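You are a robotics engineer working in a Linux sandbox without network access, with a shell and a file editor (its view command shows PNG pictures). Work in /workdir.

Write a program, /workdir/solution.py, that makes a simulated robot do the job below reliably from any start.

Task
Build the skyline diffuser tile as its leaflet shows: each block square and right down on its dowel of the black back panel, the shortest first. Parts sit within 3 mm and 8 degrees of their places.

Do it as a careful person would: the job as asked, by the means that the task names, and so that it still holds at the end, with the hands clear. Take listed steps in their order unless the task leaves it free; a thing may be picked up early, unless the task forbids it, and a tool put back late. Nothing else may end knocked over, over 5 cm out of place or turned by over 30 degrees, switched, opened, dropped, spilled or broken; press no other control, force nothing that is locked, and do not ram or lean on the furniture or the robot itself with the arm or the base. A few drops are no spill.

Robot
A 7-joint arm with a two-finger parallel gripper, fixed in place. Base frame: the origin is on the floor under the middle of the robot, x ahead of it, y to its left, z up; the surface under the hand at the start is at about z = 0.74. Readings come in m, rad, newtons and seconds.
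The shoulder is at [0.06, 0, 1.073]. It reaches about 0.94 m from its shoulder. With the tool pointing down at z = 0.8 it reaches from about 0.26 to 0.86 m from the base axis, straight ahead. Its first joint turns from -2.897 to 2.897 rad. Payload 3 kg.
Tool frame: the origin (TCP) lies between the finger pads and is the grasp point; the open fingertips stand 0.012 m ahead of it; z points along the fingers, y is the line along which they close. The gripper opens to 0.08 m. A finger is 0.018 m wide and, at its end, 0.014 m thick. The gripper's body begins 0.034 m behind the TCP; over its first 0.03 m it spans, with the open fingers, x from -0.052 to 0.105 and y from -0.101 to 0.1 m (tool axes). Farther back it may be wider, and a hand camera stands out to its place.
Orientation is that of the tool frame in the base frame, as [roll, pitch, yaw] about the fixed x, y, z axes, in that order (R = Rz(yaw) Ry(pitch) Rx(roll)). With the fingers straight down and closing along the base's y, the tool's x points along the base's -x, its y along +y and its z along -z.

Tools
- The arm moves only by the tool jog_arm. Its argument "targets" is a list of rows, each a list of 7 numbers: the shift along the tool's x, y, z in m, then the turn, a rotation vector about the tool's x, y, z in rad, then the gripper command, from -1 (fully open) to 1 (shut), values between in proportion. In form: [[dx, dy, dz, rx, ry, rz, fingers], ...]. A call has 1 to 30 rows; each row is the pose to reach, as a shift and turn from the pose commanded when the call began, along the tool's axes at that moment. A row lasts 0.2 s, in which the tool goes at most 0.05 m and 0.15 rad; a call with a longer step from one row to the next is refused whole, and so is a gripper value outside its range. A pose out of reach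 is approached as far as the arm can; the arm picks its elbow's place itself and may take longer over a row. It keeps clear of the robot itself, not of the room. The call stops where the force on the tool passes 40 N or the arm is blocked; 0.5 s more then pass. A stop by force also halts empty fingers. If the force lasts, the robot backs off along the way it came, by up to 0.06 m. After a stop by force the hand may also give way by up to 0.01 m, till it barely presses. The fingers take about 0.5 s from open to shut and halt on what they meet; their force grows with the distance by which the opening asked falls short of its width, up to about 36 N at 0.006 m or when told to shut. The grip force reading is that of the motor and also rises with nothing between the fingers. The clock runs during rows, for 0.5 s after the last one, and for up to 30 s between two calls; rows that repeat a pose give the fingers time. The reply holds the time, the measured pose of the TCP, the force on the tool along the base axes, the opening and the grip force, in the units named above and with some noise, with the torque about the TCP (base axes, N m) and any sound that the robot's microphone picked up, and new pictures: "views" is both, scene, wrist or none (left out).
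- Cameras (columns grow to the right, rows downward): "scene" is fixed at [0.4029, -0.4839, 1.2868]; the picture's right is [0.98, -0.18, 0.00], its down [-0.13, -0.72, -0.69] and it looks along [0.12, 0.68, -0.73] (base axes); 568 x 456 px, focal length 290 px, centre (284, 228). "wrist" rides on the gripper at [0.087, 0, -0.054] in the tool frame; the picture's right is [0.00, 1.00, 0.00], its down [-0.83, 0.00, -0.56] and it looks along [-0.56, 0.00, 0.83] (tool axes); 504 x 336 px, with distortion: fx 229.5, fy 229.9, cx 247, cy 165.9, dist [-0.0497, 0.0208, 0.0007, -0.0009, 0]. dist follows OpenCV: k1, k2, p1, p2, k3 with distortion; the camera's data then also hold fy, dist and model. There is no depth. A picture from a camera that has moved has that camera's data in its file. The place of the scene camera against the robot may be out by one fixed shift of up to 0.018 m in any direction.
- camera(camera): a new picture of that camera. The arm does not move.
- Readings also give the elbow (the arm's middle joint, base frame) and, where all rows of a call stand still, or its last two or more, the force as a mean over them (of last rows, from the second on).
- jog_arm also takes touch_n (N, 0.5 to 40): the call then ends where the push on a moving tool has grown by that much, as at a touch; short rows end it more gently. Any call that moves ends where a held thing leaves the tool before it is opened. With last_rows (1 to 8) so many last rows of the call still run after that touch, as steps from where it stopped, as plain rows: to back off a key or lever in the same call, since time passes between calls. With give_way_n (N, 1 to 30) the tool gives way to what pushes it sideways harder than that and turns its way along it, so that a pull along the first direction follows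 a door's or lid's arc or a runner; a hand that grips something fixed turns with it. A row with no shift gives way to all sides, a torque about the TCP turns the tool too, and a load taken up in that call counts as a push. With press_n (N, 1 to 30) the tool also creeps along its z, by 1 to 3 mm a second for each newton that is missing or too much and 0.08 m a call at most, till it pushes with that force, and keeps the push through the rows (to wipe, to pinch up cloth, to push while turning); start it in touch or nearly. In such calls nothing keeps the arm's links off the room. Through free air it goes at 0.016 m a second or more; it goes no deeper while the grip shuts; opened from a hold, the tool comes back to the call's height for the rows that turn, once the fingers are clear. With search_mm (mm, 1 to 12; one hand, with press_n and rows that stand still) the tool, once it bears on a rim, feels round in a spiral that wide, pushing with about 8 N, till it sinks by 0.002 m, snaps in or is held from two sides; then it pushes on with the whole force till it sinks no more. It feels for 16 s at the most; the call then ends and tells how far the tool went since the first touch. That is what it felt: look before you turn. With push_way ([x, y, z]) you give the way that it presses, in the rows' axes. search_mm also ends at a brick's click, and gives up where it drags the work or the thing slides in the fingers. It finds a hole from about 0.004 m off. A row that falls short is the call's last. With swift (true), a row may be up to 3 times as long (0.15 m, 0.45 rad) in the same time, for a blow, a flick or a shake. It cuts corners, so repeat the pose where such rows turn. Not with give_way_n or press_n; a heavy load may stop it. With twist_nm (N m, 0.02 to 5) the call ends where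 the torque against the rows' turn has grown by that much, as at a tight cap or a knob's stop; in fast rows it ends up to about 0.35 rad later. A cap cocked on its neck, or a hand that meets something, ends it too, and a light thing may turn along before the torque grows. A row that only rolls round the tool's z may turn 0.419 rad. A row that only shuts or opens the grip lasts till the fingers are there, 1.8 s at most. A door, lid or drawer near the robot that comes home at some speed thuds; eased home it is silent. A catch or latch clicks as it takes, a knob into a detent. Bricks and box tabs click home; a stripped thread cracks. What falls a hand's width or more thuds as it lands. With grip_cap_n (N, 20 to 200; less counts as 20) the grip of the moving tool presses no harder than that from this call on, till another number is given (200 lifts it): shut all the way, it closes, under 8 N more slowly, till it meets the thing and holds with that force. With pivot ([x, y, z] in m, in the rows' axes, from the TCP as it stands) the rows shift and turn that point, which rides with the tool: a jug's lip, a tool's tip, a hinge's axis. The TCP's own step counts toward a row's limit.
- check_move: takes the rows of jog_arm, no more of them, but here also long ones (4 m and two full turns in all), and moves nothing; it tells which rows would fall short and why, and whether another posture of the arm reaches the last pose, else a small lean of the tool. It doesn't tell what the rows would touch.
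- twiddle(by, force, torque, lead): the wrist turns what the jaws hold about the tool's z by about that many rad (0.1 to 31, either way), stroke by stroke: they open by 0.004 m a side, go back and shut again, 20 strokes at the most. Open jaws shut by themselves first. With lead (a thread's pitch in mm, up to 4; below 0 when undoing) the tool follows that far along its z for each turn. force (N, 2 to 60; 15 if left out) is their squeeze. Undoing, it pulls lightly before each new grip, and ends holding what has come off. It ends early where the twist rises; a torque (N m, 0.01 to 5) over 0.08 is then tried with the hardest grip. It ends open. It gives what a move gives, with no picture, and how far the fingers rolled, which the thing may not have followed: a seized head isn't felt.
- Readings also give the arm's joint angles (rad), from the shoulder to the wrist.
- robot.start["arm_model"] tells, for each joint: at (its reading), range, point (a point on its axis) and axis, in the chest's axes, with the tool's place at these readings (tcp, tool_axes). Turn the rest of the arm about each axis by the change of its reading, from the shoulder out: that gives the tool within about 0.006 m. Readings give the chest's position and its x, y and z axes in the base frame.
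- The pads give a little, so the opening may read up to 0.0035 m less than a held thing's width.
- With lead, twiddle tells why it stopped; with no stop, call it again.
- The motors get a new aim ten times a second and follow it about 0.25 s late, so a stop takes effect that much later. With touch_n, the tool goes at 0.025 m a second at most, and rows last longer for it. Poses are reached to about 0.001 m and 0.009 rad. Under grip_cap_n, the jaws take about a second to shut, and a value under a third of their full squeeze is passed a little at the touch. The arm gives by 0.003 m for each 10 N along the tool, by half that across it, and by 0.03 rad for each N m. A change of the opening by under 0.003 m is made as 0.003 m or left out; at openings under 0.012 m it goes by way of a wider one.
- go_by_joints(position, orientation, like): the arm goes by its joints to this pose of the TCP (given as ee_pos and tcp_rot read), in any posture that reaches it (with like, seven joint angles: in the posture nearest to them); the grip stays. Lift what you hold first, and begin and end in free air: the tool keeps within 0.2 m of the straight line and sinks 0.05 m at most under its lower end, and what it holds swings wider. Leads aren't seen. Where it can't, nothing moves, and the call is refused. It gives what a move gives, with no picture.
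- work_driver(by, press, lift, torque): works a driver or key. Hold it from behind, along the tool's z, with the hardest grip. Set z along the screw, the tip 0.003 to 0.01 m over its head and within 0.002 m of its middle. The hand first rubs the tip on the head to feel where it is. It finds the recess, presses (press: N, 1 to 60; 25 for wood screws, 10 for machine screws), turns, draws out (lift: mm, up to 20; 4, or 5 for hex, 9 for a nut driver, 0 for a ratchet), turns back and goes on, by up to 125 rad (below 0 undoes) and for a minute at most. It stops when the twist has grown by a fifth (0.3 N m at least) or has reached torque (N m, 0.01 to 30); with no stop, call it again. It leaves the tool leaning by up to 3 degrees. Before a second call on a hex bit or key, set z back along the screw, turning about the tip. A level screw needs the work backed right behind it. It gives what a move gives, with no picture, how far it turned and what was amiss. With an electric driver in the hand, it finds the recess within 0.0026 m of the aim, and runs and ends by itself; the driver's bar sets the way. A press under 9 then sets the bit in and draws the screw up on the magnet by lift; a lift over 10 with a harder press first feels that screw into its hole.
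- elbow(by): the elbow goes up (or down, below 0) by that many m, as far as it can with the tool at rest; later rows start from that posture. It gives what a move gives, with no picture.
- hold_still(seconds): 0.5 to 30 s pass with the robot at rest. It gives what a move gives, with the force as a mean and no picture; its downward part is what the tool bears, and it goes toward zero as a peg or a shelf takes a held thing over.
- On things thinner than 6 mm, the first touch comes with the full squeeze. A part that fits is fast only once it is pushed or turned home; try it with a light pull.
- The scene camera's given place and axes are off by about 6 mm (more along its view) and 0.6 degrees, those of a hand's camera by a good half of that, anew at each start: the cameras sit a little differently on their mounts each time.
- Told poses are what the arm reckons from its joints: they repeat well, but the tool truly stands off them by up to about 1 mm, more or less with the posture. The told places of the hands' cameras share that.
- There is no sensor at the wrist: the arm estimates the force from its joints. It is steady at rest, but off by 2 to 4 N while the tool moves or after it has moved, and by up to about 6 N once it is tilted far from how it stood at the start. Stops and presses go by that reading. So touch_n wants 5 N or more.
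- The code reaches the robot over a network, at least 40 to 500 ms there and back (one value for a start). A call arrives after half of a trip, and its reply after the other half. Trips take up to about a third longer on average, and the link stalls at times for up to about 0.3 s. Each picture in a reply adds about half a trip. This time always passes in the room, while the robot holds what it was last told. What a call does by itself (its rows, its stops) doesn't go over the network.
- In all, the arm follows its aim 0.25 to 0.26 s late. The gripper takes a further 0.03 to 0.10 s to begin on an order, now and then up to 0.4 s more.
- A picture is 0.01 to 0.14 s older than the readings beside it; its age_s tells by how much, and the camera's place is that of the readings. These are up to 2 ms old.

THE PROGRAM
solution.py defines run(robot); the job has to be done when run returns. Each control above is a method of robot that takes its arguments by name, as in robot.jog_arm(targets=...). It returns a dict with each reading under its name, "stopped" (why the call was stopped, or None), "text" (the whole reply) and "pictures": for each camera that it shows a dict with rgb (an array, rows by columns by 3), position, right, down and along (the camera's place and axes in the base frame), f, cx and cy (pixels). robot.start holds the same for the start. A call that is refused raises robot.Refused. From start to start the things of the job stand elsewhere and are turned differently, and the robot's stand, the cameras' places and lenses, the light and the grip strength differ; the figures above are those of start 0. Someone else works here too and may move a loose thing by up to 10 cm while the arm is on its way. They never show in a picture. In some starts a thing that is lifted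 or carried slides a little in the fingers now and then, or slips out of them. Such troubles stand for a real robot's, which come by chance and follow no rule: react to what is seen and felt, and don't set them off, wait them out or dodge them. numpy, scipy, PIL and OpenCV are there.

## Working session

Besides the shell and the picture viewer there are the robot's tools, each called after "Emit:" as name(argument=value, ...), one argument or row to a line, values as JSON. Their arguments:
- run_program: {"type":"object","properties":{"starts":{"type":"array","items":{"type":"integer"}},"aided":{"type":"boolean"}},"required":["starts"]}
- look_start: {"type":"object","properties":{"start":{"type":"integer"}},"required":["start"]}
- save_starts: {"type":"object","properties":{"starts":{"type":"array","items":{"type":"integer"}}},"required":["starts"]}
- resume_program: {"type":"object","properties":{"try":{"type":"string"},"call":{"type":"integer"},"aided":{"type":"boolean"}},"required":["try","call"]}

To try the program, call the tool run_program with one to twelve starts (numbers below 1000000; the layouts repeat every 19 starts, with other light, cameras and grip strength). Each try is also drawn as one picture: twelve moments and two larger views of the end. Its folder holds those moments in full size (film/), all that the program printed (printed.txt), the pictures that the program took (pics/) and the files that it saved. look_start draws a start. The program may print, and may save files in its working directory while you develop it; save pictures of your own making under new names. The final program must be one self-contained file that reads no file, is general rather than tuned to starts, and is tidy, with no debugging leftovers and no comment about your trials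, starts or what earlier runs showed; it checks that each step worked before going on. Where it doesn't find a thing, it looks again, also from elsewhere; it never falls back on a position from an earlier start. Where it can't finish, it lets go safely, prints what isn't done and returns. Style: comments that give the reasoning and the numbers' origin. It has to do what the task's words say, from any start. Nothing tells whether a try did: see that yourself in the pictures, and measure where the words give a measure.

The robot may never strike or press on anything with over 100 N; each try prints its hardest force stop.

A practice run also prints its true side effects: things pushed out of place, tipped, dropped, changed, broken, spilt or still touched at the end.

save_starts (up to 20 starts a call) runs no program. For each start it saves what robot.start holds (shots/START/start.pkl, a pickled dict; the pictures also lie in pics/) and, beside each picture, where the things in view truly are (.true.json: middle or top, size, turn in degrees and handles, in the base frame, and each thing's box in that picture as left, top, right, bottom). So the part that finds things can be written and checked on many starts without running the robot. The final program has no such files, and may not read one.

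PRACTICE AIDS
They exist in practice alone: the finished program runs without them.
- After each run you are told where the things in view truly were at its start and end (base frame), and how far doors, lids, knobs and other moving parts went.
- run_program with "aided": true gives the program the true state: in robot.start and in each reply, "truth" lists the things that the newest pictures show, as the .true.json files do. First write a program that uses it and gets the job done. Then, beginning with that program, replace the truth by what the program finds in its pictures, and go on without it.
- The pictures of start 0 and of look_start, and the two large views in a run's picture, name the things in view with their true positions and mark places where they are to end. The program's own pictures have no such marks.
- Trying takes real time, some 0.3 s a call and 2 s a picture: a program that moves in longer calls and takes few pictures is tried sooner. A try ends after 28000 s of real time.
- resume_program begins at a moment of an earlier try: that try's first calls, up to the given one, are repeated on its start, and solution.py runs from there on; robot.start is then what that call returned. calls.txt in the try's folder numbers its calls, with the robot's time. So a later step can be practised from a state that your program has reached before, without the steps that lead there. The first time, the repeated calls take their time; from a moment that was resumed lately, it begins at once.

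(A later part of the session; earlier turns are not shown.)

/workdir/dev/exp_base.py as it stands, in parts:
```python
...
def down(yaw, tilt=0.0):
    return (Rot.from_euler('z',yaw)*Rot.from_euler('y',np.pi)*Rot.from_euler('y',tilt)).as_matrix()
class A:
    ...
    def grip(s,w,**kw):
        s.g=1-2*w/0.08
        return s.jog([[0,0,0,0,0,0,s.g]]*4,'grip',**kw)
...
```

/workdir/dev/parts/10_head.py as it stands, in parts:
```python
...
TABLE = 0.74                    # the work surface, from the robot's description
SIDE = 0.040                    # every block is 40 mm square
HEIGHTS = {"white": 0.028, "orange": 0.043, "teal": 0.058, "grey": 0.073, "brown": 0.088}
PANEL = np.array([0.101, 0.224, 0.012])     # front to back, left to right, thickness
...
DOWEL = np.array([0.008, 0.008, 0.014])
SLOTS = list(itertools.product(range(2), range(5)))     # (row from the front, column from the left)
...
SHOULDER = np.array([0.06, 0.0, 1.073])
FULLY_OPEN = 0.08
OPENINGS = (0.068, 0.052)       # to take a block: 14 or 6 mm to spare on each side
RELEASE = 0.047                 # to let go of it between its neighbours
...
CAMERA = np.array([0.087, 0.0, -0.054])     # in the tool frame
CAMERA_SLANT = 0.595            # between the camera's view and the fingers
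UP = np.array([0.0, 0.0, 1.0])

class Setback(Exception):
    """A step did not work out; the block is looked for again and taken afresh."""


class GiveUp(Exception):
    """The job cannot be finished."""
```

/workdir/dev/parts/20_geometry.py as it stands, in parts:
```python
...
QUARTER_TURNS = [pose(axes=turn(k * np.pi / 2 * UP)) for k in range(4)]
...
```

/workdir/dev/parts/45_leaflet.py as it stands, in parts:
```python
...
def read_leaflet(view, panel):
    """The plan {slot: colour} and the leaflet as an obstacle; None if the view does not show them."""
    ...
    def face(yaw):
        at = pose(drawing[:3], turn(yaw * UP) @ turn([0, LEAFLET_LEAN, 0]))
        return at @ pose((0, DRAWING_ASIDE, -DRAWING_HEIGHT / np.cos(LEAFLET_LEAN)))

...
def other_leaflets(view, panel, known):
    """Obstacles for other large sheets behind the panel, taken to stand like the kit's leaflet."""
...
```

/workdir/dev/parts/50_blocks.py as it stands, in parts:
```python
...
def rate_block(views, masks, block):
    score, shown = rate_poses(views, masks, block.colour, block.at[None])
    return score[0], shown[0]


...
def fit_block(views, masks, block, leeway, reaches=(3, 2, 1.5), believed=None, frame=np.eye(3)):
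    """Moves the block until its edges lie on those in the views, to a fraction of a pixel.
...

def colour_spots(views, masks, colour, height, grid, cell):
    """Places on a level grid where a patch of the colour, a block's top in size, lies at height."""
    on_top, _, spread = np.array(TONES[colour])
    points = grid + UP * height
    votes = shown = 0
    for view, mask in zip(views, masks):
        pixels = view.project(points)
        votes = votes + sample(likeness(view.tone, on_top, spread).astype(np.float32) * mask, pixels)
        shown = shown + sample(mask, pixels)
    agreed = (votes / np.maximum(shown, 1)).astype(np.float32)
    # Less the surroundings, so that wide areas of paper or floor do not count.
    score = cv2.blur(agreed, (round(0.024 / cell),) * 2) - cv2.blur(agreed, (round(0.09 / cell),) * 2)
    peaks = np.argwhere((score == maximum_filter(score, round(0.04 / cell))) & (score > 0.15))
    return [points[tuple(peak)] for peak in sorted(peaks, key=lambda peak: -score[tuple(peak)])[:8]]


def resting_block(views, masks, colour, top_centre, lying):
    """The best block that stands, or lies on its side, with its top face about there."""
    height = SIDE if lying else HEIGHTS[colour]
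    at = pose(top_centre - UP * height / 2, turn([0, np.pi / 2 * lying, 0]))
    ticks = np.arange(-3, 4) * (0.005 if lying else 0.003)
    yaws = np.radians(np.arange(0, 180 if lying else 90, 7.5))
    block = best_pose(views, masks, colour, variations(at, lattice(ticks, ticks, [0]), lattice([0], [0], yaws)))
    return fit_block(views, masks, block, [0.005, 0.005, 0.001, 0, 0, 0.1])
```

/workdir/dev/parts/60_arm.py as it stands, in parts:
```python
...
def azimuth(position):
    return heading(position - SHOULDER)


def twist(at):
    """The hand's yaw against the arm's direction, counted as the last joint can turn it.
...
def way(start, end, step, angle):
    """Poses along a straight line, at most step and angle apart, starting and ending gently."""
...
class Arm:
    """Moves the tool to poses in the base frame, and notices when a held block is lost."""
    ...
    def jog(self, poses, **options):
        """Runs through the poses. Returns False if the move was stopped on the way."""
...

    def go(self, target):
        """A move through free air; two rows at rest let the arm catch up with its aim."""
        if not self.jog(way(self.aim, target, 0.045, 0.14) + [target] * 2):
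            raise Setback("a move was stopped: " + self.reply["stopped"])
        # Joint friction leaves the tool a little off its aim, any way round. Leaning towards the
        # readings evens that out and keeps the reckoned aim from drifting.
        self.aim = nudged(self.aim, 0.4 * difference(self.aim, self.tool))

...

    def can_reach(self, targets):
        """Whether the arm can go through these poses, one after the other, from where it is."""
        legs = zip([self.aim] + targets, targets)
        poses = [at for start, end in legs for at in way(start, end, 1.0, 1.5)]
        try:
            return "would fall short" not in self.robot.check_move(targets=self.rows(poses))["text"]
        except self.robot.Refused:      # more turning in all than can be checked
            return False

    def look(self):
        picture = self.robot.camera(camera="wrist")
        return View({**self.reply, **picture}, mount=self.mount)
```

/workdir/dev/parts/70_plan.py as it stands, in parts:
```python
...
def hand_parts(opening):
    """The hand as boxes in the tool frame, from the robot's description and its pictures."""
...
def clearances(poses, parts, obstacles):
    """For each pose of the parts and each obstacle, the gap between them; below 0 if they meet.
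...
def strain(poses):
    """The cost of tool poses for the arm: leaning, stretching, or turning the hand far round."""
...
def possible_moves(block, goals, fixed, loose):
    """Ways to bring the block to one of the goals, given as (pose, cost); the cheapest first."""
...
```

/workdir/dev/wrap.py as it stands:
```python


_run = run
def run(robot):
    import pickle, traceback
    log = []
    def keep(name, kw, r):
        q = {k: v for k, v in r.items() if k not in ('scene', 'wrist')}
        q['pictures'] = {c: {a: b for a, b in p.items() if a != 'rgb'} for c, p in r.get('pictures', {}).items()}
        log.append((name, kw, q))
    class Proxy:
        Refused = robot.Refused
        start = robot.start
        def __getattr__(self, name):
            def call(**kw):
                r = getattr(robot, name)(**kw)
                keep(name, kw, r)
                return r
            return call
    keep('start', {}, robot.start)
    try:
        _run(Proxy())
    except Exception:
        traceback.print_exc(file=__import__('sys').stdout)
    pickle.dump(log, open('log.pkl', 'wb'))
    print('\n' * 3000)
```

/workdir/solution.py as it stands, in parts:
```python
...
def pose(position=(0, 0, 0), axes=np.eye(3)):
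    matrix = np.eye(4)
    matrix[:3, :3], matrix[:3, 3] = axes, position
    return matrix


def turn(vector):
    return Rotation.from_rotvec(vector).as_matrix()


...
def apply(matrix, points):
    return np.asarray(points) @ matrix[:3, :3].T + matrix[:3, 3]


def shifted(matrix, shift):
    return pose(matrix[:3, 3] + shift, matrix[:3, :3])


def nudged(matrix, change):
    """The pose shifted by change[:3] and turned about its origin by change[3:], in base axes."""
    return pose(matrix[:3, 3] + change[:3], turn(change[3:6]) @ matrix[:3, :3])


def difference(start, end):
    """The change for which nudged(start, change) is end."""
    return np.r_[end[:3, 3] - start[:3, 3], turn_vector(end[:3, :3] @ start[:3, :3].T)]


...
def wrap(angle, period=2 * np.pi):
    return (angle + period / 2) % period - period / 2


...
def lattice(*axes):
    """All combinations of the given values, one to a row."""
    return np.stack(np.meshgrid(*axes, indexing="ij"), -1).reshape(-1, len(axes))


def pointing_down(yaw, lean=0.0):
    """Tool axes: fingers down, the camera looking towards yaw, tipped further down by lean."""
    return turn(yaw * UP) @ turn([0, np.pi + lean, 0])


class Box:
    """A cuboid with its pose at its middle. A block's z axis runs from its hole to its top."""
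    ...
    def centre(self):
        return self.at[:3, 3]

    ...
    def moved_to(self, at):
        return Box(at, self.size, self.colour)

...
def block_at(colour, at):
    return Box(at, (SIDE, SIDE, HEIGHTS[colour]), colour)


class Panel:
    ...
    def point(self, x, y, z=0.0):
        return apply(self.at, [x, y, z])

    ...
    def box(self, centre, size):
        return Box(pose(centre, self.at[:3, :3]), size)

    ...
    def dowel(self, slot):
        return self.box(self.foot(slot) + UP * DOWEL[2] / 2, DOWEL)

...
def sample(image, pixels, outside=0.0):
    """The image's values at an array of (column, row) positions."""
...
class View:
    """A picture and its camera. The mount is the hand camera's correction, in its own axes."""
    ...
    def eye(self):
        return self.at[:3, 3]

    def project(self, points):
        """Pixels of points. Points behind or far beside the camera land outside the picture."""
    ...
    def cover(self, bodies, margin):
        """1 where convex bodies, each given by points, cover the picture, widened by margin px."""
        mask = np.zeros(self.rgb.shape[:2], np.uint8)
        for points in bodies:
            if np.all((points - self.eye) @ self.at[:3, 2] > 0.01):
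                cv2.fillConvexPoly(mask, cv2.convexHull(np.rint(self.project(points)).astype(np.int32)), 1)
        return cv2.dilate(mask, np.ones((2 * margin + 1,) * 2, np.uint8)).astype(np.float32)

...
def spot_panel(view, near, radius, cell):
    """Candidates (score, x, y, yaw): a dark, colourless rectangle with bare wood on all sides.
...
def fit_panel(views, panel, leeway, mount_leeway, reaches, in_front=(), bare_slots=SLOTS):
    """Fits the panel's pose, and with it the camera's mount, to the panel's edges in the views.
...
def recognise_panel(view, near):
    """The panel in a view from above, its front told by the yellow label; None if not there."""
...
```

```bash
cd /workdir/dev; cat > parts/80_job.py <<'E'
# ------------------------------------------------------------------------------ the job

def viewpoint(target, yaw, lean, distance):
    """The tool's pose that shows the target a little above the picture's middle, clear of the fingers."""
    axes = pointing_down(yaw, lean)
    sight = np.array([-np.sin(CAMERA_SLANT + 0.08), 0, np.cos(CAMERA_SLANT + 0.08)])
    return pose(target - axes @ (CAMERA + distance * sight), axes)


class Bench:
    """What is known of the things on the table, and the looking that keeps it up to date."""

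    def __init__(self, arm):
        self.arm = arm
        self.panel = None
        self.plan = {}
        self.leaflets = []
        self.loose = []
        self.placed = {}            # slot: block
        self.held = None            # the block in the hand, with its pose in the tool frame
        self.bare = []              # (view, 1 where nothing unknown stands)

    @property
    def table(self):
        """The table's height in the calibrated camera's terms."""
        return self.panel.top - PANEL[2]

    @property
    def blocks(self):
        return self.loose + list(self.placed.values())

    def fixed(self):
        """The obstacles that cannot be cleared away. Leaflets get 8 mm more: they are found roughly."""
        return ([self.panel.box(self.panel.point(0, 0, -PANEL[2] - 0.5), (4, 4, 1)), self.panel.board]
                + self.panel.clamps + [Box(leaflet.at, leaflet.size + 0.016) for leaflet in self.leaflets]
                + [self.placed.get(slot) or self.panel.dowel(slot) for slot in SLOTS])

    def missing(self, colour):
        return list(self.plan.values()).count(colour) - sum(block.colour == colour for block in self.blocks)

    def travel(self, target):
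        """Up, across and down: over the leaflets, and above any block, even one that was moved unseen."""
        arm = self.arm
        parts = hand_parts(arm.opening) + [self.held] * (self.held is not None)
        obstacles = [Box(pose(UP * self.table), (4, 4, 2 * max(HEIGHTS.values())))] + self.leaflets + self.blocks
        for height in np.arange(min(arm.aim[2, 3], target[2, 3]), self.table + 0.45, 0.01):
            up, over = (shifted(at, UP * max(height - at[2, 3], 0)) for at in (arm.aim, target))
            if clearances(np.array([up] + way(up, over, 0.04, 0.2)), parts, obstacles).min() > 0.015:
                break
        arm.go(up, over, target)

    def look_from(self, x, y, z, yaw, lean):
        """A view from a place in the panel's frame; nothing if the arm cannot get there."""
        target = pose(self.panel.point(x, y, z), pointing_down(self.panel.yaw + yaw, lean))
        if not self.arm.can_reach([target]):
            return []
        self.travel(target)
        return [self.arm.look()]

    def masks(self, views, block):
        """Per view, where neither fingers nor other blocks stand in front of this block."""
        def away(view, box):
            return np.linalg.norm((box.centre - view.eye)[:2])

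        return [view.clear([other for other in self.blocks if away(view, other) < away(view, block) - 0.005])
                for view in views]

    # --- The panel and the leaflet

    def find_panel(self):
        """Looks down on likely places, then sweeps the reach, until the panel is recognised."""
        arm = self.arm
        spots = [spot for camera in ("scene", "wrist")
                 for spot in spot_panel(View(arm.robot.start, camera), (0.4, 0), 0.7, 0.005)[:2]]
        places = [np.array([x, y, 0]) for _, x, y, _ in sorted(spots, reverse=True)]
        sweep = [turn(angle * UP) @ (0.55, 0, 0) for angle in (0, 0.7, -0.7, 1.4, -1.4)]
        height = TABLE + 0.3        # above the leaflets, which stand 0.27 m high
        arm.go(shifted(arm.aim, UP * max(height - arm.aim[2, 3], 0)))
        while places or sweep:
            sweeping = not places
            near = (places or sweep).pop(0)
            yaw = azimuth(near)
            target = pose(near + UP * height - 0.03 * turn(yaw * UP)[:, 0], pointing_down(yaw, 0.35))
            if arm.can_reach([target]):
                arm.go(target)
                view = arm.look()
                self.panel = recognise_panel(view, near)
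                if self.panel:
                    return view
                if sweeping:
                    places += [np.array([x, y, 0]) for _, x, y, _ in spot_panel(view, near, 0.35, 0.005)[:1]]
        raise GiveUp("the back panel was not found")

    def survey(self):
        """Finds the panel, calibrates the camera on it, reads the leaflet and finds the blocks."""
        wide = [self.find_panel()] + self.overview(OVERVIEW)
        reading = self.look_from(*READING_PLACES[0])
        close = [view for place in CALIBRATION_PLACES for view in self.look_from(*place)]
        # The leeway is that of the first, rough fit, and the mount's error as the robot states it.
        self.panel, share = fit_panel(wide + reading + close, self.panel, [0.01, 0.01, 0.003, 0, 0, 0.03],
                                      [0.005] * 3 + [0.01] * 3, (8, 5, 3, 2, 1.5))
        print("panel", self.panel.at[:3, 3].round(4), round(self.panel.yaw, 4), round(share, 2))  #D
        if share < 0.6:
            raise GiveUp("the pictures of the back panel do not agree")
        self.arm.mount = wide[0].mount
        further = (view for place in READING_PLACES[1:] for view in self.look_from(*place))
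        for view in itertools.chain(reading, wide, further):
            found = read_leaflet(view, self.panel)
            if found:
                break
        else:
            raise GiveUp("the leaflet could not be read")
        self.plan, leaflet = found
        self.leaflets = [leaflet]
        self.loose = self.standing_blocks(wide)
        self.leaflets += other_leaflets(view, self.panel, self.loose + self.leaflets)
        self.note_bare_table(wide)
        print("plan", " ".join(self.plan.values()), "leaflets", len(self.leaflets), "blocks", len(self.loose))  #D
        if any(self.missing(colour) for colour in HEIGHTS):
            self.search(wide)

    def overview(self, places):
        return [view for place in places for view in self.look_from(*place)]

    def note_bare_table(self, views):
        known = [box.corners for box in self.blocks + self.panel.clamps + [self.panel.board]]
        self.bare += [(view, np.maximum(view.wood, view.cover(known, 3)) * view.clear()) for view in views]

    def is_bare(self, points):
        """Whether some view saw the table, or known things only, behind each point."""
        return np.max([sample(mask, view.project(points)) for view, mask in self.bare], axis=0) > 0.5

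    # --- The blocks

    def grid(self, centre, reach):
        ticks = np.arange(-reach, reach, CELL)
        return (lattice(ticks, ticks, [self.table]) + centre * (1, 1, 0)).reshape(len(ticks), len(ticks), 3)

    def standing_blocks(self, views):
        """The missing blocks, as far as these views show them standing on the table."""
        masks = [view.clear(self.blocks + self.leaflets[:0]) for view in views]
        grid = self.grid(self.panel.point(-0.05, -0.08), 0.48)
        rated = []
        for colour in filter(self.missing, HEIGHTS):
            for spot in colour_spots(views, masks, colour, HEIGHTS[colour], grid):
                if min(box.distance(spot) for box in self.leaflets + self.panel.clamps) > 0.01:
                    rated.append(resting_block(views, masks, colour, spot, lying=False))
        found = []
        for block, score in sorted(rated, key=lambda entry: -entry[1]):
            free = all(other.distance(block.centre) > 0.015 for other in found + self.blocks)
            if score > SURE and free and sum(b.colour == block.colour for b in found) < self.missing(block.colour):
                found.append(block)
                print("  standing", block.colour, block.centre.round(3), round(score, 2))  #D
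        return found

    def forget_moved(self, views):
        """Drops the loose blocks that the views should show, but do not."""
        for block in list(self.loose):
            masks = self.masks(views, block)
            fitted, share = fit_block(views, masks, block, [0.002, 0.002, 0.001, 0, 0, 0.03])
            score, shown = rate_block(views, masks, fitted)
            if shown > 0.8 and score * share < 0.2:
                print("  gone", block.colour, block.centre.round(3), round(score, 2), round(share, 2), round(shown, 2))  #D
                self.loose.remove(block)

    def search(self, views=None):
        """Looks for the blocks that are missing: from above first, then further out."""
        views = views or self.overview(OVERVIEW)
        self.forget_moved(views)
        tried = []
        for places in ((), OUTSKIRTS):
            if any(self.missing(colour) for colour in HEIGHTS):
                views = views + self.overview(places)
                leads = [(block.colour, block.centre) for block in self.standing_blocks(views)]
                for colour, spot in itertools.chain(leads, self.unexplained_spots(views)):
                    if self.missing(colour) and all(c != colour or np.linalg.norm(s - spot) > 0.04 for c, s in tried):
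                        tried.append((colour, spot))
                        self.examine(colour, spot)
        self.note_bare_table(views)

    def unexplained_spots(self, views):
        """Patches of the missing blocks' colours that no known thing accounts for."""
        grid = self.grid(self.panel.point(-0.05, -0.08), 0.48)
        for colour in filter(self.missing, HEIGHTS):
            masks = [view.clear(self.blocks + self.leaflets + self.panel.clamps) for view in views]
            for spot in colour_spots(views, masks, colour, SIDE, grid)[:4]:
                yield colour, spot - UP * SIDE / 2

    def close_views(self, spot):
        """Up to four views of a spot from all round, as the arm's reach and the leaflets allow."""
        views = []
        for side in (-1.5, 0, 1.5, 3):
            targets = np.array([viewpoint(spot, azimuth(spot) + side + aside, lean, distance)
                                for distance in (0.24, 0.3) for aside in (0, 0.4, -0.4) for lean in (0, -0.3, 0.3)])
            clear = clearances(targets, hand_parts(FULLY_OPEN), self.leaflets + self.blocks).min(1) > 0.02
            clear &= (strain(targets) < np.inf) & (targets[:, 2, 3] > self.table + 0.125)
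            for target in itertools.islice((at for at in targets[clear] if self.arm.can_reach([at])), 1):
                self.travel(target)
                views.append(self.arm.look())
        return views

    def examine(self, colour, spot):
        """Looks closely at a spot, and notes the block that is there, however it lies."""
        views = self.close_views(spot)
        print("  examine", colour, spot.round(3), len(views))  #D
        if len(views) < 2:
            return
        self.forget_moved(views)
        masks = self.masks(views, block_at(colour, pose(spot)))
        grid = self.grid(spot, 0.11)
        rated = [resting_block(views, masks, colour, top, lying)
                 for lying, height in ((False, HEIGHTS[colour]), (True, SIDE))
                 for top in colour_spots(views, masks, colour, height, grid)[:2]]
        print("    rated", [round(s, 2) for _, s in rated])  #D
        if rated:
            block, score = max(rated, key=lambda entry: entry[1])
            if score > SURE and all(other.distance(block.centre) > 0.01 for other in self.blocks):
                self.loose.append(block)


class Builder:
    """Takes the blocks and sets them on their dowels."""

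    def __init__(self, robot):
        self.arm = Arm(robot)
        self.bench = Bench(self.arm)
        self.failed = []            # tool poses at which the hand met something unforeseen

    # --- Choosing

    def choose(self, blocks, goals):
        """The cheapest move that the arm can make, of one of the blocks to one of the goals."""
        bench = self.bench
        moves = [move for block in blocks for move in possible_moves(block, goals, bench.fixed(), bench.loose)]
        for move in moves:
            for tool in (move.block.at @ move.grip, move.goal @ move.grip):
                move.cost += 5 * sum(np.all(abs(difference(tool, other)) < [0.02] * 3 + [0.25] * 3)
                                     for other in self.failed)
        for move in sorted(moves, key=lambda move: move.cost)[:40]:
            take, put = move.block.at @ move.grip, move.goal @ move.grip
            if self.arm.can_reach([shifted(take, UP * 0.1), take, shifted(take, UP * 0.1), shifted(put, UP * 0.1), put]):
                print("move", move.block.colour, "cost %.1f lean %.0f twist %.0f %.0f" % (move.cost, np.degrees(np.arccos(min(1, -take[2, 2]))), np.degrees(twist(take)), np.degrees(twist(put))), move.grip[:3, 3].round(3), move.opening, [b.colour for b in move.in_way])  #D
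                return move
        return None

    def free_places(self, block, avoid):
        """A few roomy places on the bare table, near the block and away from the points to avoid."""
        bench = self.bench
        places = apply(bench.panel.at, lattice(np.arange(-0.3, 0.3, 0.03), np.arange(-0.5, 0.5, 0.03), [-PANEL[2]]))
        ring = lattice((-0.05, -0.025, 0, 0.025, 0.05), (-0.05, -0.025, 0, 0.025, 0.05), [0])
        places = places[bench.is_bare(places[:, None] + ring).all(1)]
        things = [box for box in bench.fixed()[1:] + bench.loose if box is not block]
        room = np.min([box.distance(places) for box in things]
                      + [np.linalg.norm((places - point)[:, :2], axis=1) - 0.04 for point in avoid], axis=0)
        cost = 30 * np.maximum(0.13 - room, 0) + 3 * np.linalg.norm(places - block.centre, axis=1)
        cost += 10 * np.maximum(abs(np.linalg.norm((places - SHOULDER)[:, :2], axis=1) - 0.52) - 0.17, 0)
        chosen = []
        for k in np.argsort(cost):
            if room[k] > 0.05 and all(np.linalg.norm(places[k] - other) > 0.08 for other, _ in chosen):
                chosen.append((places[k], cost[k]))
        return chosen[:4]

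    def table_goals(self, block, avoid=()):
        """Poses in which the block could stand on a free part of the table."""
        return [(pose(place + UP * block.size[2] / 2, turn(yaw * UP)), cost)
                for place, cost in self.free_places(block, avoid) for yaw in np.arange(8) * np.pi / 4]

    # --- Taking

    def sight(self, block, reaches):
        """Measures a loose block in a new picture. It has to be about where it was last seen."""
        bench = self.bench
        views = [self.arm.look()]
        masks = bench.masks(views, block)
        fitted, share = fit_block(views, masks, block, [0.003, 0.003, 0.0005, 0, 0, 0.05], reaches)
        score, shown = rate_block(views, masks, fitted)
        print("  sight", (difference(block.at, fitted.at) * 1000).round(1)[[0, 1, 2, 5]], "score %.2f share %.2f shown %.2f" % (score, share, shown))  #D
        if score * share < 0.2:
            bench.loose.remove(block)
            raise Setback(f"the {block.colour} block is not where it was")
        block.at = fitted.at
        return views

    def take(self, move):
        arm, bench, block = self.arm, self.bench, move.block
        arm.set_fingers(move.opening)
        bench.travel(shifted(block.at @ move.grip, UP * (bench.table + 0.125 - block.centre[2] + block.size[2] * 0.1)))
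        known = len(bench.loose)
        bench.forget_moved(self.sight(block, (6, 4, 2, 1.5)))
        if len(bench.loose) < known:
            raise Setback("a block near the hand has been moved")
        take = block.at @ move.grip
        arm.go(pose(np.r_[take[:2, 3], arm.aim[2, 3] - 0.005], take[:3, :3]))
        if not arm.feel(take[:3, 3] - arm.tool[:3, 3], TOUCH):
            self.failed.append(take)
            raise Setback("the hand touched something on its way down")
        print("  at grip", (difference(take, arm.tool) * 1000).round(1))  #D
        self.sight(block, (5, 3, 2))  #D
        arm.set_fingers(0)
        print("  width %.4f" % arm.reply["width"], arm.reply["grasp_force"])  #D
        bench.loose.remove(block)
        # The pads give, so the opening reads up to 3.5 mm less than the block's width.
        if not SIDE - 0.005 < arm.reply["width"] < SIDE + 0.002:
            raise Setback(f"the fingers did not close on the {block.colour} block")
        arm.holding = True
        bench.held = block.moved_to(np.linalg.inv(move.grip))

    def measure_held(self):
        """Finds how the block really sits between the pads, which fix only three of its freedoms."""
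        arm, bench = self.arm, self.bench
        views = [arm.look()]
        masks = [views[0].clear()]
        axes = arm.tool[:3, :3]
        believed = bench.held.moved_to(arm.tool @ bench.held.at)
        leeway = [0.003, 0.0004, 0.003, 0.004, 0.04, 0.004]
        fitted, share = fit_block(views, masks, believed, leeway, (6, 4, 2, 1.5), frame=axes)
        score = rate_block(views, masks, fitted)[0]
        print("  held", (difference(believed.at, fitted.at) @ np.kron(np.eye(2), axes) * 1000).round(1), "score %.2f share %.2f" % (score, share))  #D
        bench.held = fitted.moved_to(np.linalg.inv(arm.tool) @ fitted.at)

    # --- Setting down

    def tool_for(self, at):
        return at @ np.linalg.inv(self.bench.held.at)

    def foot(self):
        """The middle of the held block's lower face."""
        return apply(self.arm.tool @ self.bench.held.at, -UP * self.bench.held.size[2] / 2)

    def stages(self, slot, margin):
        """(height, sideways offset) at which to pass each neighbour's top, and then the dowel's.

        The gaps are only 1 mm. So the block keeps away from the neighbour whose top comes next;
        along those that it has passed already it can slide.
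        """
        bench = self.bench
        towards = {}
        for other, block in bench.placed.items():
            step = np.array([other[0] - slot[0], slot[1] - other[1], 0])
            if abs(step).max() == 1:
                towards[block.size[2]] = towards.get(block.size[2], 0) + step
        return [(height, -margin * bench.panel.at[:3, :3] @ np.sign(towards[height]))
                for height in sorted(towards, reverse=True)] + [(DOWEL[2], np.zeros(3))]

    def lower(self, slot, goal, aside, margin):
        """Lowers the block by feel. Returns how high over the panel its foot came to rest."""
        arm, foot = self.arm, self.bench.panel.foot(slot)
        stages = self.stages(slot, margin)
        height, offset = stages[0]
        arm.go(self.tool_for(shifted(goal, offset + aside + UP * (height + 0.02))))
        for above in (0.013, 0.006):
            # Each step down also takes out the error that the readings show after the last one.
            at = offset + aside + UP * (height + above)
            arm.glide(nudged(arm.aim, difference(arm.tool, self.tool_for(shifted(goal, at)))))
            print("   hover", ((self.foot() - foot - at) * 1000).round(1), (difference(goal, arm.tool @ self.bench.held.at)[3:] * 1000).round(0))  #D
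        for height, offset in stages:
            path = [offset + aside + UP * (height + above) for above in (0.004, -0.005)]
            free = arm.feel(np.array(path) - at, TOUCH, 0.0025)
            at = path[-1]
            print("   stage %.0f" % (height * 1000), ((self.foot() - foot - at) * 1000).round(1), (difference(goal, arm.tool @ self.bench.held.at)[3:] * 1000).round(0), arm.force.round(1), free)  #D
            if not free or self.foot()[2] - foot[2] > at[2] + 0.003:
                break
        else:
            arm.feel(-at - UP * 0.012, TOUCH, 0.0025)
        print("   rest", ((self.foot() - foot) * 1000).round(1), (difference(goal, arm.tool @ self.bench.held.at)[3:] * 1000).round(0), arm.force.round(1), arm.reply["stopped"])  #D
        return self.foot()[2] - foot[2]

    def insert(self, slot, goal):
        """Sets the held block on its dowel and presses it right down."""
        arm, bench = self.arm, self.bench
        bench.travel(self.tool_for(shifted(goal, UP * (self.stages(slot, 0)[0][0] + 0.025))))
        # The hole's chamfer catches the dowel from about 3 mm off; further tries ring that area.
        ring = [0.0025 * turn(angle * UP)[0] for angle in np.arange(6) * np.pi / 3]
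        for attempt, aside in enumerate([np.zeros(3)] * 2 + ring):
            self.measure_held()
            height = self.lower(slot, goal, aside, 0.003 if attempt else 0.0015)
            for force in (20, 32):      # a tight dowel needs more than a touch
                if SEATED < height < DOWEL[2] - 0.005:
                    arm.feel(-UP * (height + 0.02), force, 0.0025)
                    height = self.foot()[2] - bench.panel.top
                    print("   pressed", force, round(height * 1000, 1))  #D
            if height < SEATED:
                return
            arm.glide(shifted(arm.aim, UP * (self.stages(slot, 0)[0][0] + 0.025 - height)))
        raise Setback("the block does not go onto its dowel")

    def let_go(self):
        """Opens the fingers and lifts them off the block."""
        self.bench.held = None
        self.arm.set_fingers(RELEASE)
        self.arm.glide(shifted(self.arm.aim, UP * 0.04))

    def set_down(self, goal):
        """Sets the held block on the table."""
        arm, bench = self.arm, self.bench
        bench.travel(self.tool_for(shifted(goal, UP * 0.03)))
        self.measure_held()
        arm.go(self.tool_for(shifted(goal, UP * 0.012)))
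        arm.feel(-UP * 0.025, TOUCH, 0.0025)
        bench.loose.append(bench.held.moved_to(goal))
        self.let_go()

    def check_seated(self, slot):
        """Whether a picture shows the block right down and square on its dowel."""
        bench, block = self.bench, self.bench.placed[slot]
        self.arm.go(shifted(self.arm.aim, UP * 0.03))
        views = [self.arm.look()]
        masks = bench.masks(views, block)
        fitted, share = fit_block(views, masks, block, [0.001, 0.001, 0.004, 0, 0, 0.05], (5, 3, 2, 1.5))
        error = difference(block.at, fitted.at)
        score = rate_block(views, masks, fitted)[0]
        print("  seated", slot, (error * 1000).round(1)[[0, 1, 2, 5]], "score %.2f share %.2f" % (score, share))  #D
        return score * share > 0.2 and abs(error[2]) < SEATED and abs(error[5]) < 0.06

    # --- The steps

    def clear_away(self, move, depth=0):
        """Sets the tallest block in a move's way aside, or whatever is in that one's way."""
        block = max(move.in_way, key=lambda other: other.top)
        aside = self.choose([block], self.table_goals(block, [move.block.centre, move.goal[:3, 3]]))
        if aside is None or depth > 2:
            raise Setback(f"a {block.colour} block is in the way and cannot be moved")
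        if aside.in_way:
            return self.clear_away(aside, depth + 1)
        self.take(aside)
        self.set_down(aside.goal)

    def work_on(self, slot):
        """One step towards filling the slot."""
        bench, colour = self.bench, self.bench.plan[slot]
        blocks = [block for block in bench.loose if block.colour == colour]
        if not blocks:
            raise Setback(f"no {colour} block was found")
        seated = bench.panel.seated(slot, colour)
        move = self.choose(blocks, [(seated.at @ quarter, 0) for quarter in QUARTER_TURNS])
        if move is None:
            raise Setback(f"no way was found to take a {colour} block")
        if move.in_way:
            return self.clear_away(move)
        self.take(move)
        self.insert(slot, move.goal)
        self.let_go()
        bench.placed[slot] = seated
        if not self.check_seated(slot):
            print("  NOT SEATED?")  #D

    def free_the_hand(self):
        """Leaves the hand empty and above the blocks, whatever it was doing."""
        arm, bench = self.arm, self.bench
        if arm.holding:
            block = bench.held.moved_to(arm.tool @ bench.held.at)
            arm.glide(shifted(arm.aim, UP * max(bench.table + 0.11 - self.foot()[2], 0)))
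            place = self.free_places(block, [])[0][0]
            self.set_down(pose(place + UP * block.size[2] / 2, block.axes))
        bench.held = None
        arm.set_fingers(max(arm.opening, OPENINGS[1]))
        arm.go(shifted(arm.aim, UP * max(bench.table + 0.15 - arm.aim[2, 3], 0)))

    def build(self):
        bench = self.bench
        bench.survey()
        for slot in sorted(SLOTS, key=lambda slot: HEIGHTS[bench.plan[slot]]):
            for _ in range(10):
                try:
                    self.work_on(slot)
                except Setback as setback:
                    print(f"{setback}; looking again")
                    self.free_the_hand()
                    bench.search()
                if slot in bench.placed:
                    break
            else:
                raise GiveUp(f"a {bench.plan[slot]} block could not be set")
        bench.overview(OVERVIEW[:1])


def run(robot):
    builder = Builder(robot)
    builder.build()
E
python3 - <<'E'
p='/workdir/dev/parts/10_head.py'; s=open(p).read()
s=s.replace('''

class Setback''','''
# --- How the work is done. ---
TOUCH = 10                      # the force reading is off by up to 6 N while the arm moves
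SEATED = 0.0025                 # the most by which a block's foot may seem to be above the panel
SURE = 0.33                     # of a block's score, which is 1 if all its edges and colours are seen
CELL = 0.003                    # of the grid on which blocks are looked for

# Places for the hand as (x, y, z, yaw, lean) in the panel's frame.
OVERVIEW = ((-0.06, 0.11, 0.38, 0, 0.33), (-0.06, -0.18, 0.38, 0, 0.33))
OUTSKIRTS = ((-0.2, 0.05, 0.38, 0, 0.45), (-0.2, -0.3, 0.38, 0, 0.45), (0, -0.35, 0.38, 0, 0.1),
             (0, 0.1, 0.38, 0, 0.1))
READING_PLACES = ((0.06, -0.10, 0.24, 0, -0.1), (0.06, -0.2, 0.3, 0, -0.1), (0.06, 0.05, 0.3, 0, -0.2),
                  (0, 0, 0.3, 1.5, -0.4), (0, 0, 0.3, -1.5, -0.4))
CALIBRATION_PLACES = ((0, 0.04, 0.14, -np.pi / 2, 0), (-0.07, 0, 0.14, 0, -0.3), (0, 0, 0.14, 0, 0.3),
                      (0, -0.04, 0.14, np.pi / 2, 0))


class Setback''',1)
open(p,'w').write(s)

p='/workdir/dev/parts/50_blocks.py'; s=open(p).read()
s=s.replace("def colour_spots(views, masks, colour, height, grid, cell):","def colour_spots(views, masks, colour, height, grid):").replace("/ cell)","/ CELL)").replace("[:8]]","[:16]]")
s=s.replace('''with its top face about there."""''','''with its top face about there; and its score."""''')
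s=s.replace('''    return fit_block(views, masks, block, [0.005, 0.005, 0.001, 0, 0, 0.1])''','''    block, share = fit_block(views, masks, block, [0.005, 0.005, 0.001, 0, 0, 0.1])
    return block, share * rate_block(views, masks, block)[0]''')
open(p,'w').write(s)

p='/workdir/dev/parts/60_arm.py'; s=open(p).read()
a=s.index('    def go(self'); b=s.index('    def can_reach')
s=s[:a]+'''    def go(self, *targets):
        """A move through free air; two rows at rest let the arm catch up with its aim."""
        step = 0.035 if self.holding else 0.045
        poses = [at for start, end in zip((self.aim,) + targets, targets) for at in way(start, end, step, 0.14)]
        if not self.jog(poses + poses[-1:] * 2):
            raise Setback("a move was stopped: " + self.reply["stopped"])
        # Joint friction leaves the tool a little off its aim, any way round. Leaning towards the
        # readings evens that out and keeps the reckoned aim from drifting.
        self.aim = nudged(self.aim, 0.4 * difference(self.aim, self.tool))

    def glide(self, target):
        """A short, slow move next to other things."""
        if not self.jog(way(self.aim, target, 0.015, 0.05) + [target] * 2):
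            raise Setback("a move was stopped: " + self.reply["stopped"])

    def feel(self, shifts, force, step=0.04):
        """A slow move through shifts from the present aim. Returns False if it ends at a touch."""
        shifts = np.r_[np.zeros((1, 3)), np.atleast_2d(shifts)]
        poses = [shifted(self.aim, shift) for start, end in zip(shifts, shifts[1:])
                 for shift in np.linspace(start, end, int(np.linalg.norm(end - start) / step) + 2)[1:]]
        return self.jog(poses + poses[-1:], touch_n=force)

    def set_fingers(self, opening):
        self.opening, self.holding = opening, False
        self.jog([self.aim] * 3)

'''+s[b:]
open(p,'w').write(s)
E
cat > build.sh <<'E'
#!/bin/sh
cd /workdir/dev; cat parts/*.py "$@" wrap.py > ../solution.py; python3 -m py_compile ../solution.py
E
chmod +x build.sh; ./build.sh
```

```text
(no output)
```

Emit:
run_program(
  starts=[19],
  aided=true,
)

```text
start 19: the program ran to its end; ended at 414 s after 250 calls; force stops 0; side effects: none; picture: runs/008_start19/film.png
truly, at the start (base frame, m): white diffuser block middle [0.758, 0.208, 0.754], turned 62.0 degrees; white diffuser block middle [0.557, -0.037, 0.754], turned -110.0 degrees; orange diffuser block middle [0.746, -0.25, 0.762], turned -167.0 degrees; orange diffuser block middle [0.556, 0.072, 0.762], turned -110.0 degrees; teal diffuser block middle [0.778, 0.105, 0.769], turned 23.0 degrees; teal diffuser block middle [0.584, -0.163, 0.769], turned -101.0 degrees; grey diffuser block middle [0.677, -0.327, 0.777], turned -84.0 degrees; grey diffuser block middle [0.498, 0.185, 0.777], turned 53.0 degrees; brown diffuser block middle [0.824, -0.144, 0.784], turned 94.0 degrees; brown diffuser block middle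 [0.619, 0.168, 0.784], turned -155.0 degrees; red scrap tray middle [0.53, -0.455, 0.752], turned -90.0 degrees
truly, at the end (base frame, m): white diffuser block middle [0.711, -0.016, 0.766], turned 180.0 degrees; white diffuser block middle [0.669, 0.067, 0.766], turned -90.0 degrees; orange diffuser block middle [0.669, 0.027, 0.774], turned -90.0 degrees; orange diffuser block middle [0.711, -0.057, 0.774], turned -90.0 degrees; teal diffuser block middle [0.71, 0.067, 0.781], turned 0.0 degrees; teal diffuser block middle [0.669, -0.057, 0.781], turned -90.0 degrees; grey diffuser block middle [0.669, -0.014, 0.789], turned -180.0 degrees; grey diffuser block middle [0.71, -0.098, 0.789], turned 0.0 degrees; brown diffuser block middle [0.71, 0.027, 0.796], turned 90.0 degrees; brown diffuser block middle [0.669, -0.098, 0.796], turned -180.0 degrees
```

```bash
cd /workdir; grep -v '^$' runs/008_start19/printed.txt | cut -c1-170
```

```text
panel [ 0.6899 -0.0158  0.7532] -0.0017 0.99
  standing teal [ 0.584 -0.163  0.769] 0.88
  standing teal [0.779 0.105 0.769] 0.84
  standing orange [ 0.746 -0.251  0.762] 0.8
  standing orange [0.556 0.071 0.762] 0.79
  standing grey [ 0.677 -0.329  0.776] 0.72
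  standing brown [0.62  0.169 0.783] 0.7
  standing white [0.758 0.207 0.755] 0.68
  standing white [ 0.557 -0.037  0.754] 0.67
  standing brown [ 0.825 -0.145  0.785] 0.57
  standing grey [0.499 0.185 0.777] 0.47
plan white orange grey teal brown teal brown white orange grey leaflets 2 blocks 10
move white cost 3.3 lean 0 twist 74 84 [0.    0.    0.015] 0.068 []
  sight [-0.7  0.6 -0.8  2.1] score 0.65 share 0.92 shown 1.00
  at grip [-0.7 -0.6  0.  -3.4 -0.5  0.8]
  sight [ 0.  -0.1  1.2 -1. ] score 0.48 share 0.81 shown 1.00
  width 0.0391 34.2
  held [ -0.4   0.6  -1.1  -2.4 -17.1   2.1] score 0.30 share 0.93
   hover [ 0.1  0.1 -0. ] [ 3. -4. -1.]
   hover [-0.1  0.  -0.1] [-2.  4.  0.]
   stage 14 [ 0.1  0.2 -0.1] [-1.  4. -1.] [ 1.3 -1.7  0. ] True
   rest [-0.3  0.2 -0.5] [-1.  4. -1.] [-1.2 -2.2  1.7] stopped in row 7: the force on the tool changed by as much as was asked; the commanded pose now lies on the row's 
  seated (0, 0) [-0.2  0.4 -1.5 -5.1] score 0.63 share 1.00
move white cost 3.5 lean 0 twist -44 91 [0.    0.    0.015] 0.068 []
  sight [ 0.1  0.1 -1.  -1.9] score 0.71 share 0.89 shown 1.00
  at grip [-0.2  0.2 -0.6  0.5 -2.5  3.9]
  sight [ 0.7 -0.3  0.1 -8.1] score 0.39 share 0.84 shown 1.00
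  width 0.0391 34.6
  held [ -0.9   0.7   0.4  -0.8 -18.4   1.3] score 0.37 share 0.93
   hover [ 0.1  0.  -0.3] [-3. -1.  0.]
   hover [-0.3  0.3  0.2] [6. 2. 2.]
   stage 14 [-0.   0.4  0.4] [6. 2. 2.] [ 1.3 -1.  -0.2] True
   rest [-0.4  1.1 -1.6] [8. 4. 2.] [-2.4  1.2  0.9] stopped in row 8: the force on the tool changed by as much as was asked; the commanded pose now lies on the row's lin
  seated (1, 2) [ 0.2  0.2 -1.2 -6.3] score 0.57 share 1.00
move orange cost 1.2 lean 0 twist 33 88 [0.    0.    0.011] 0.068 []
  sight [  0.5   0.3  -1.1 -20.7] score 0.79 share 1.00 shown 1.00
  at grip [-0.2 -0.2  0.1 -1.1 -2.3 -3.1]
  sight [0.7 0.4 1.  4.2] score 0.58 share 0.89 shown 1.00
  width 0.0401 33.6
  held [  0.1   0.1  -1.    3.6 -14.8  -1.6] score 0.43 share 0.97
   hover [-0.1  0.5  0.1] [ 3. -2. -2.]
   hover [-0.1 -0.3  0.3] [-7.  5.  5.]
   stage 28 [ 0.  -0.2  0.1] [-7.  5.  5.] [-0.1 -1.5 -1.1] True
   stage 14 [0.  0.  0.9] [-4.  5.  5.] [-0.7  0.4  0. ] True
   rest [-0.1  0.6 -0.5] [-6.  7.  5.] [-0.6 -0.8  0.9] stopped in row 7: the force on the tool changed by as much as was asked; the commanded pose now lies on the row's 
  seated (0, 1) [-0.  -0.2 -1.2  5.3] score 0.83 share 0.93
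move orange cost 1.4 lean 0 twist 63 95 [0.    0.    0.011] 0.068 []
  sight [ -0.6   0.3  -0.7 -11.4] score 0.86 share 0.98 shown 1.00
  at grip [ 0.4  0.6 -0.6 -4.2  3.2 -1.7]
  sight [0.1 0.4 0.5 4.3] score 0.55 share 0.89 shown 1.00
  width 0.0401 34.6
  held [  0.6   0.6  -0.7   0.5 -15.7   0.4] score 0.47 share 1.00
   hover [-0.3  0.2 -0.2] [ 3.  1. -1.]
   hover [ 0.2 -0.5  0.3] [-5. -2. -1.]
   stage 28 [ 0.1 -0.2  0.3] [-5. -2. -1.] [-0.9 -1.6 -1.2] True
   stage 14 [ 0.3  0.2 -0. ] [-3. -1. -1.] [-0.5 -0.8 -0.6] True
   rest [-0.1  0.5  8.3] [-5. -1. -1.] [ 0.3 -1.3 -0.6] stopped in row 3: the force on the tool changed by as much as was asked; the commanded pose now lies on the row's 
   pressed 20 -1.0
  seated (1, 3) [ 0.1 -0.2 -1.2 -3.4] score 0.80 share 1.00
move teal cost 0.5 lean 0 twist 6 5 [0.    0.    0.019] 0.068 []
  sight [ 0.8  0.1 -0.9 -1.7] score 0.88 share 1.00 shown 1.00
  at grip [-0.5 -0.6 -1.  -2.  -1.6  1.8]
  sight [0.6 0.1 1.1 0.3] score 0.58 share 0.86 shown 1.00
  width 0.0401 33.9
  held [-0.7 -0.2 -2.2  0.7 -7.5 -1.3] score 0.39 share 0.97
   hover [-0.2 -0.1  0.5] [ 1.  7. -1.]
   hover [-0.3 -0.4 -0. ] [-4. -5. -1.]
   stage 43 [-0.  -0.1 -0.2] [-4. -5. -1.] [ 0.  -1.5 -0.8] True
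   stage 28 [-0.2 -0.  -0.6] [-4. -5. -1.] [-0.9 -3.1 -0.3] True
   stage 14 [ 0.3 -0.5 -0. ] [-4. -7. -1.] [ 0.4 -2.4 -0.8] True
   rest [ 0.4 -0.3 -0.5] [-2. -5. -1.] [ 1.9 -3.1  0.5] stopped in row 8: the force on the tool changed by as much as was asked; the commanded pose now lies on the row's 
  seated (0, 3) [ 0.4 -0.4 -1.8 -2.1] score 0.81 share 0.97
move teal cost 0.5 lean 0 twist 15 -6 [0.    0.    0.019] 0.068 []
  sight [-0.2  0.2 -0.9 -6.9] score 0.91 share 1.00 shown 1.00
  at grip [ 0.1 -0.2 -0.3  2.5  3.2  1.3]
  sight [-0.   0.2  1.4  0.7] score 0.59 share 0.92 shown 1.00
  width 0.0401 34.0
  held [-0.6 -0.2 -2.   0.7 14.4 -0.9] score 0.39 share 1.00
   hover [ 0.2 -0.1 -0.3] [-4. -2.  1.]
   hover [-1.   0.1 -0.6] [5. 2. 1.]
   stage 43 [-0.5  0.3 -0.1] [5. 2. 1.] [-0.3 -1.  -1.2] True
   stage 28 [-0.1  0.1 -0.2] [5. 0. 1.] [-0.7 -2.5 -1.3] True
   stage 14 [ 0.3  0.4 -0.2] [ 5. -2.  1.] [ 2.3 -2.3  0.7] True
   rest [ 0.5  0.5 -0.3] [3. 2. 1.] [2.3 0.2 0.8] stopped in row 8: the force on the tool changed by as much as was asked; the commanded pose now lies on the row's line, 
  seated (1, 0) [-0.   0.3 -1.6 -7. ] score 0.78 share 0.97
move grey cost 0.9 lean 0 twist 34 -89 [0.    0.    0.026] 0.068 []
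  sight [ 0.6  1.  -0.1  0.5] score 0.65 share 1.00 shown 1.00
  at grip [-0.3  0.4  0.5  3.8 -1.6 -3.5]
  sight [ 0.1  0.   1.  -0.9] score 0.36 share 0.87 shown 1.00
  width 0.0401 33.8
  held [-1.4  0.5 -0.2  1.9 14.4 -1.2] score 0.33 share 1.00
   hover [ 0.2  0.3 -0.4] [ 3. -6.  1.]
   hover [-0.2  0.6 -0. ] [0. 1. 1.]
   stage 58 [-0.2  0.4 -0. ] [0. 4. 1.] [ 0.6 -2.1 -1.1] True
   stage 43 [-0.3  0.1  0.2] [0. 4. 1.] [ 0.6 -1.5 -0.3] True
   stage 28 [0.3 0.2 0.3] [-2.  4.  1.] [ 0.4 -2.  -1.7] True
   stage 14 [-0.2 -0.   0.4] [-2.  1.  1.] [ 2.  -2.  -0.3] True
   rest [-0.3 -0.6 -0.8] [-2.  1.  1.] [-1.8 -1.5  0.6] stopped in row 7: the force on the tool changed by as much as was asked; the commanded pose now lies on the row's 
  seated (0, 2) [-0.5  0.5 -0.4 -4.2] score 0.33 share 1.00
move grey cost 0.8 lean 0 twist 30 8 [0.    0.    0.026] 0.068 []
  sight [-0.2 -0.3 -1.   4.3] score 0.70 share 1.00 shown 1.00
  at grip [ 0.9 -0.1  0.4 -1.   5.3 -4.3]
  sight [-0.1  0.4  1.3  4.5] score 0.39 share 0.90 shown 1.00
  width 0.0401 34.6
  held [-0.8 -0.  -1.2 -0.9 11.7 -1.2] score 0.34 share 0.92
   hover [-0.   0.3  0.1] [4. 2. 5.]
   hover [ 0.1 -0.1  0.1] [ 4.  2. -5.]
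   stage 58 [-0.   0.3  0. ] [ 4.  2. -5.] [-1.3 -1.4 -1.2] True
   stage 43 [ 0.4  0.2 -0.1] [ 4.  2. -5.] [-0.6 -1.1  2.1] True
   stage 14 [-0.   0.3  0.2] [ 4.  2. -5.] [-0.5 -2.3 -0.6] True
   rest [ 1.2  0.  -0.4] [ 2.  5. -5.] [ 0.1 -0.8 -0.7] stopped in row 8: the force on the tool changed by as much as was asked; the commanded pose now lies on the row's 
  seated (1, 4) [ 0.1 -0.4 -1.4 -4.2] score 0.59 share 0.85
move brown cost 0.6 lean 0 twist 8 9 [0.    0.    0.034] 0.068 []
  sight [ 0.6 -1.3 -0.3  9.7] score 0.86 share 1.00 shown 1.00
  at grip [ 0.4 -0.1 -0.2  1.8 -4.7  1.8]
  sight [-0.1  0.3  1.6  3. ] score 0.52 share 0.90 shown 1.00
  width 0.0401 34.1
  held [ 0.9  0.1 -1.6 -0.7  8.3 -1.2] score 0.35 share 0.93
   hover [ 0.7  0.  -0. ] [ 0.  1. -3.]
   hover [-0.3 -0.3  0.4] [ 0.  1. -1.]
   stage 73 [-0.3  0.   0.1] [ 0.  1. -3.] [ 0.8 -1.   0.2] True
   stage 58 [-0.5  0.1  0.5] [ 0.  1. -3.] [ 0.4 -2.1 -1.1] True
   stage 43 [-0.6 -0.2 -0. ] [ 0.  1. -3.] [ 0.2 -1.6 -0.2] True
   stage 14 [-0.8 -0.5  0.3] [ 0.  1. -3.] [-0.7 -2.7 -0.9] True
   rest [ 0.2 -0.  -0.7] [-3. -1.  4.] [-0.6 -2.3  1.4] stopped in row 8: the force on the tool changed by as much as was asked; the commanded pose now lies on the row's 
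  seated (0, 4) [ 0.1 -0.4 -1.1  3.5] score 0.59 share 0.97
move brown cost 1.0 lean 10 twist 15 -2 [0.    0.    0.034] 0.068 []
  sight [ 0.1  0.8 -1.6 -5. ] score 0.74 share 1.00 shown 1.00
  at grip [ 0.6 -0.1  0.3 -1.5 -1.6 -2. ]
  sight [ 0.3  0.2  1.6 12.7] score 0.37 share 0.84 shown 1.00
  width 0.0401 33.3
  held [ 0.5 -0.1 -1.4 -0.9 -4.   0.5] score 0.40 share 0.88
   hover [ 0.1  0.1 -0.1] [-1. -2. -6.]
   hover [-0.3  0.4 -0.1] [4. 2. 0.]
   stage 73 [0.3 0.6 0.5] [4. 2. 0.] [-1.1 -2.8 -1.3] True
   stage 58 [0.2 0.7 0.2] [4. 2. 0.] [ 0.7 -2.6 -1.9] True
   stage 43 [0.4 0.9 0.4] [4. 2. 0.] [-0.6 -1.5 -3.9] True
   stage 28 [0.5 0.7 0.6] [4. 2. 0.] [ 0.7 -2.7 -1.9] True
   stage 14 [0.4 0.6 0.1] [4. 2. 0.] [ 1.4 -1.9 -1.7] True
   rest [ 0.9  0.7 -0.7] [3. 2. 0.] [-1.2 -2.5  2.7] stopped in row 7: the force on the tool changed by as much as was asked; the commanded pose now lies on the row's lin
  seated (1, 1) [ 0.4  0.7 -1.3 -1.5] score 0.69 share 1.00
```

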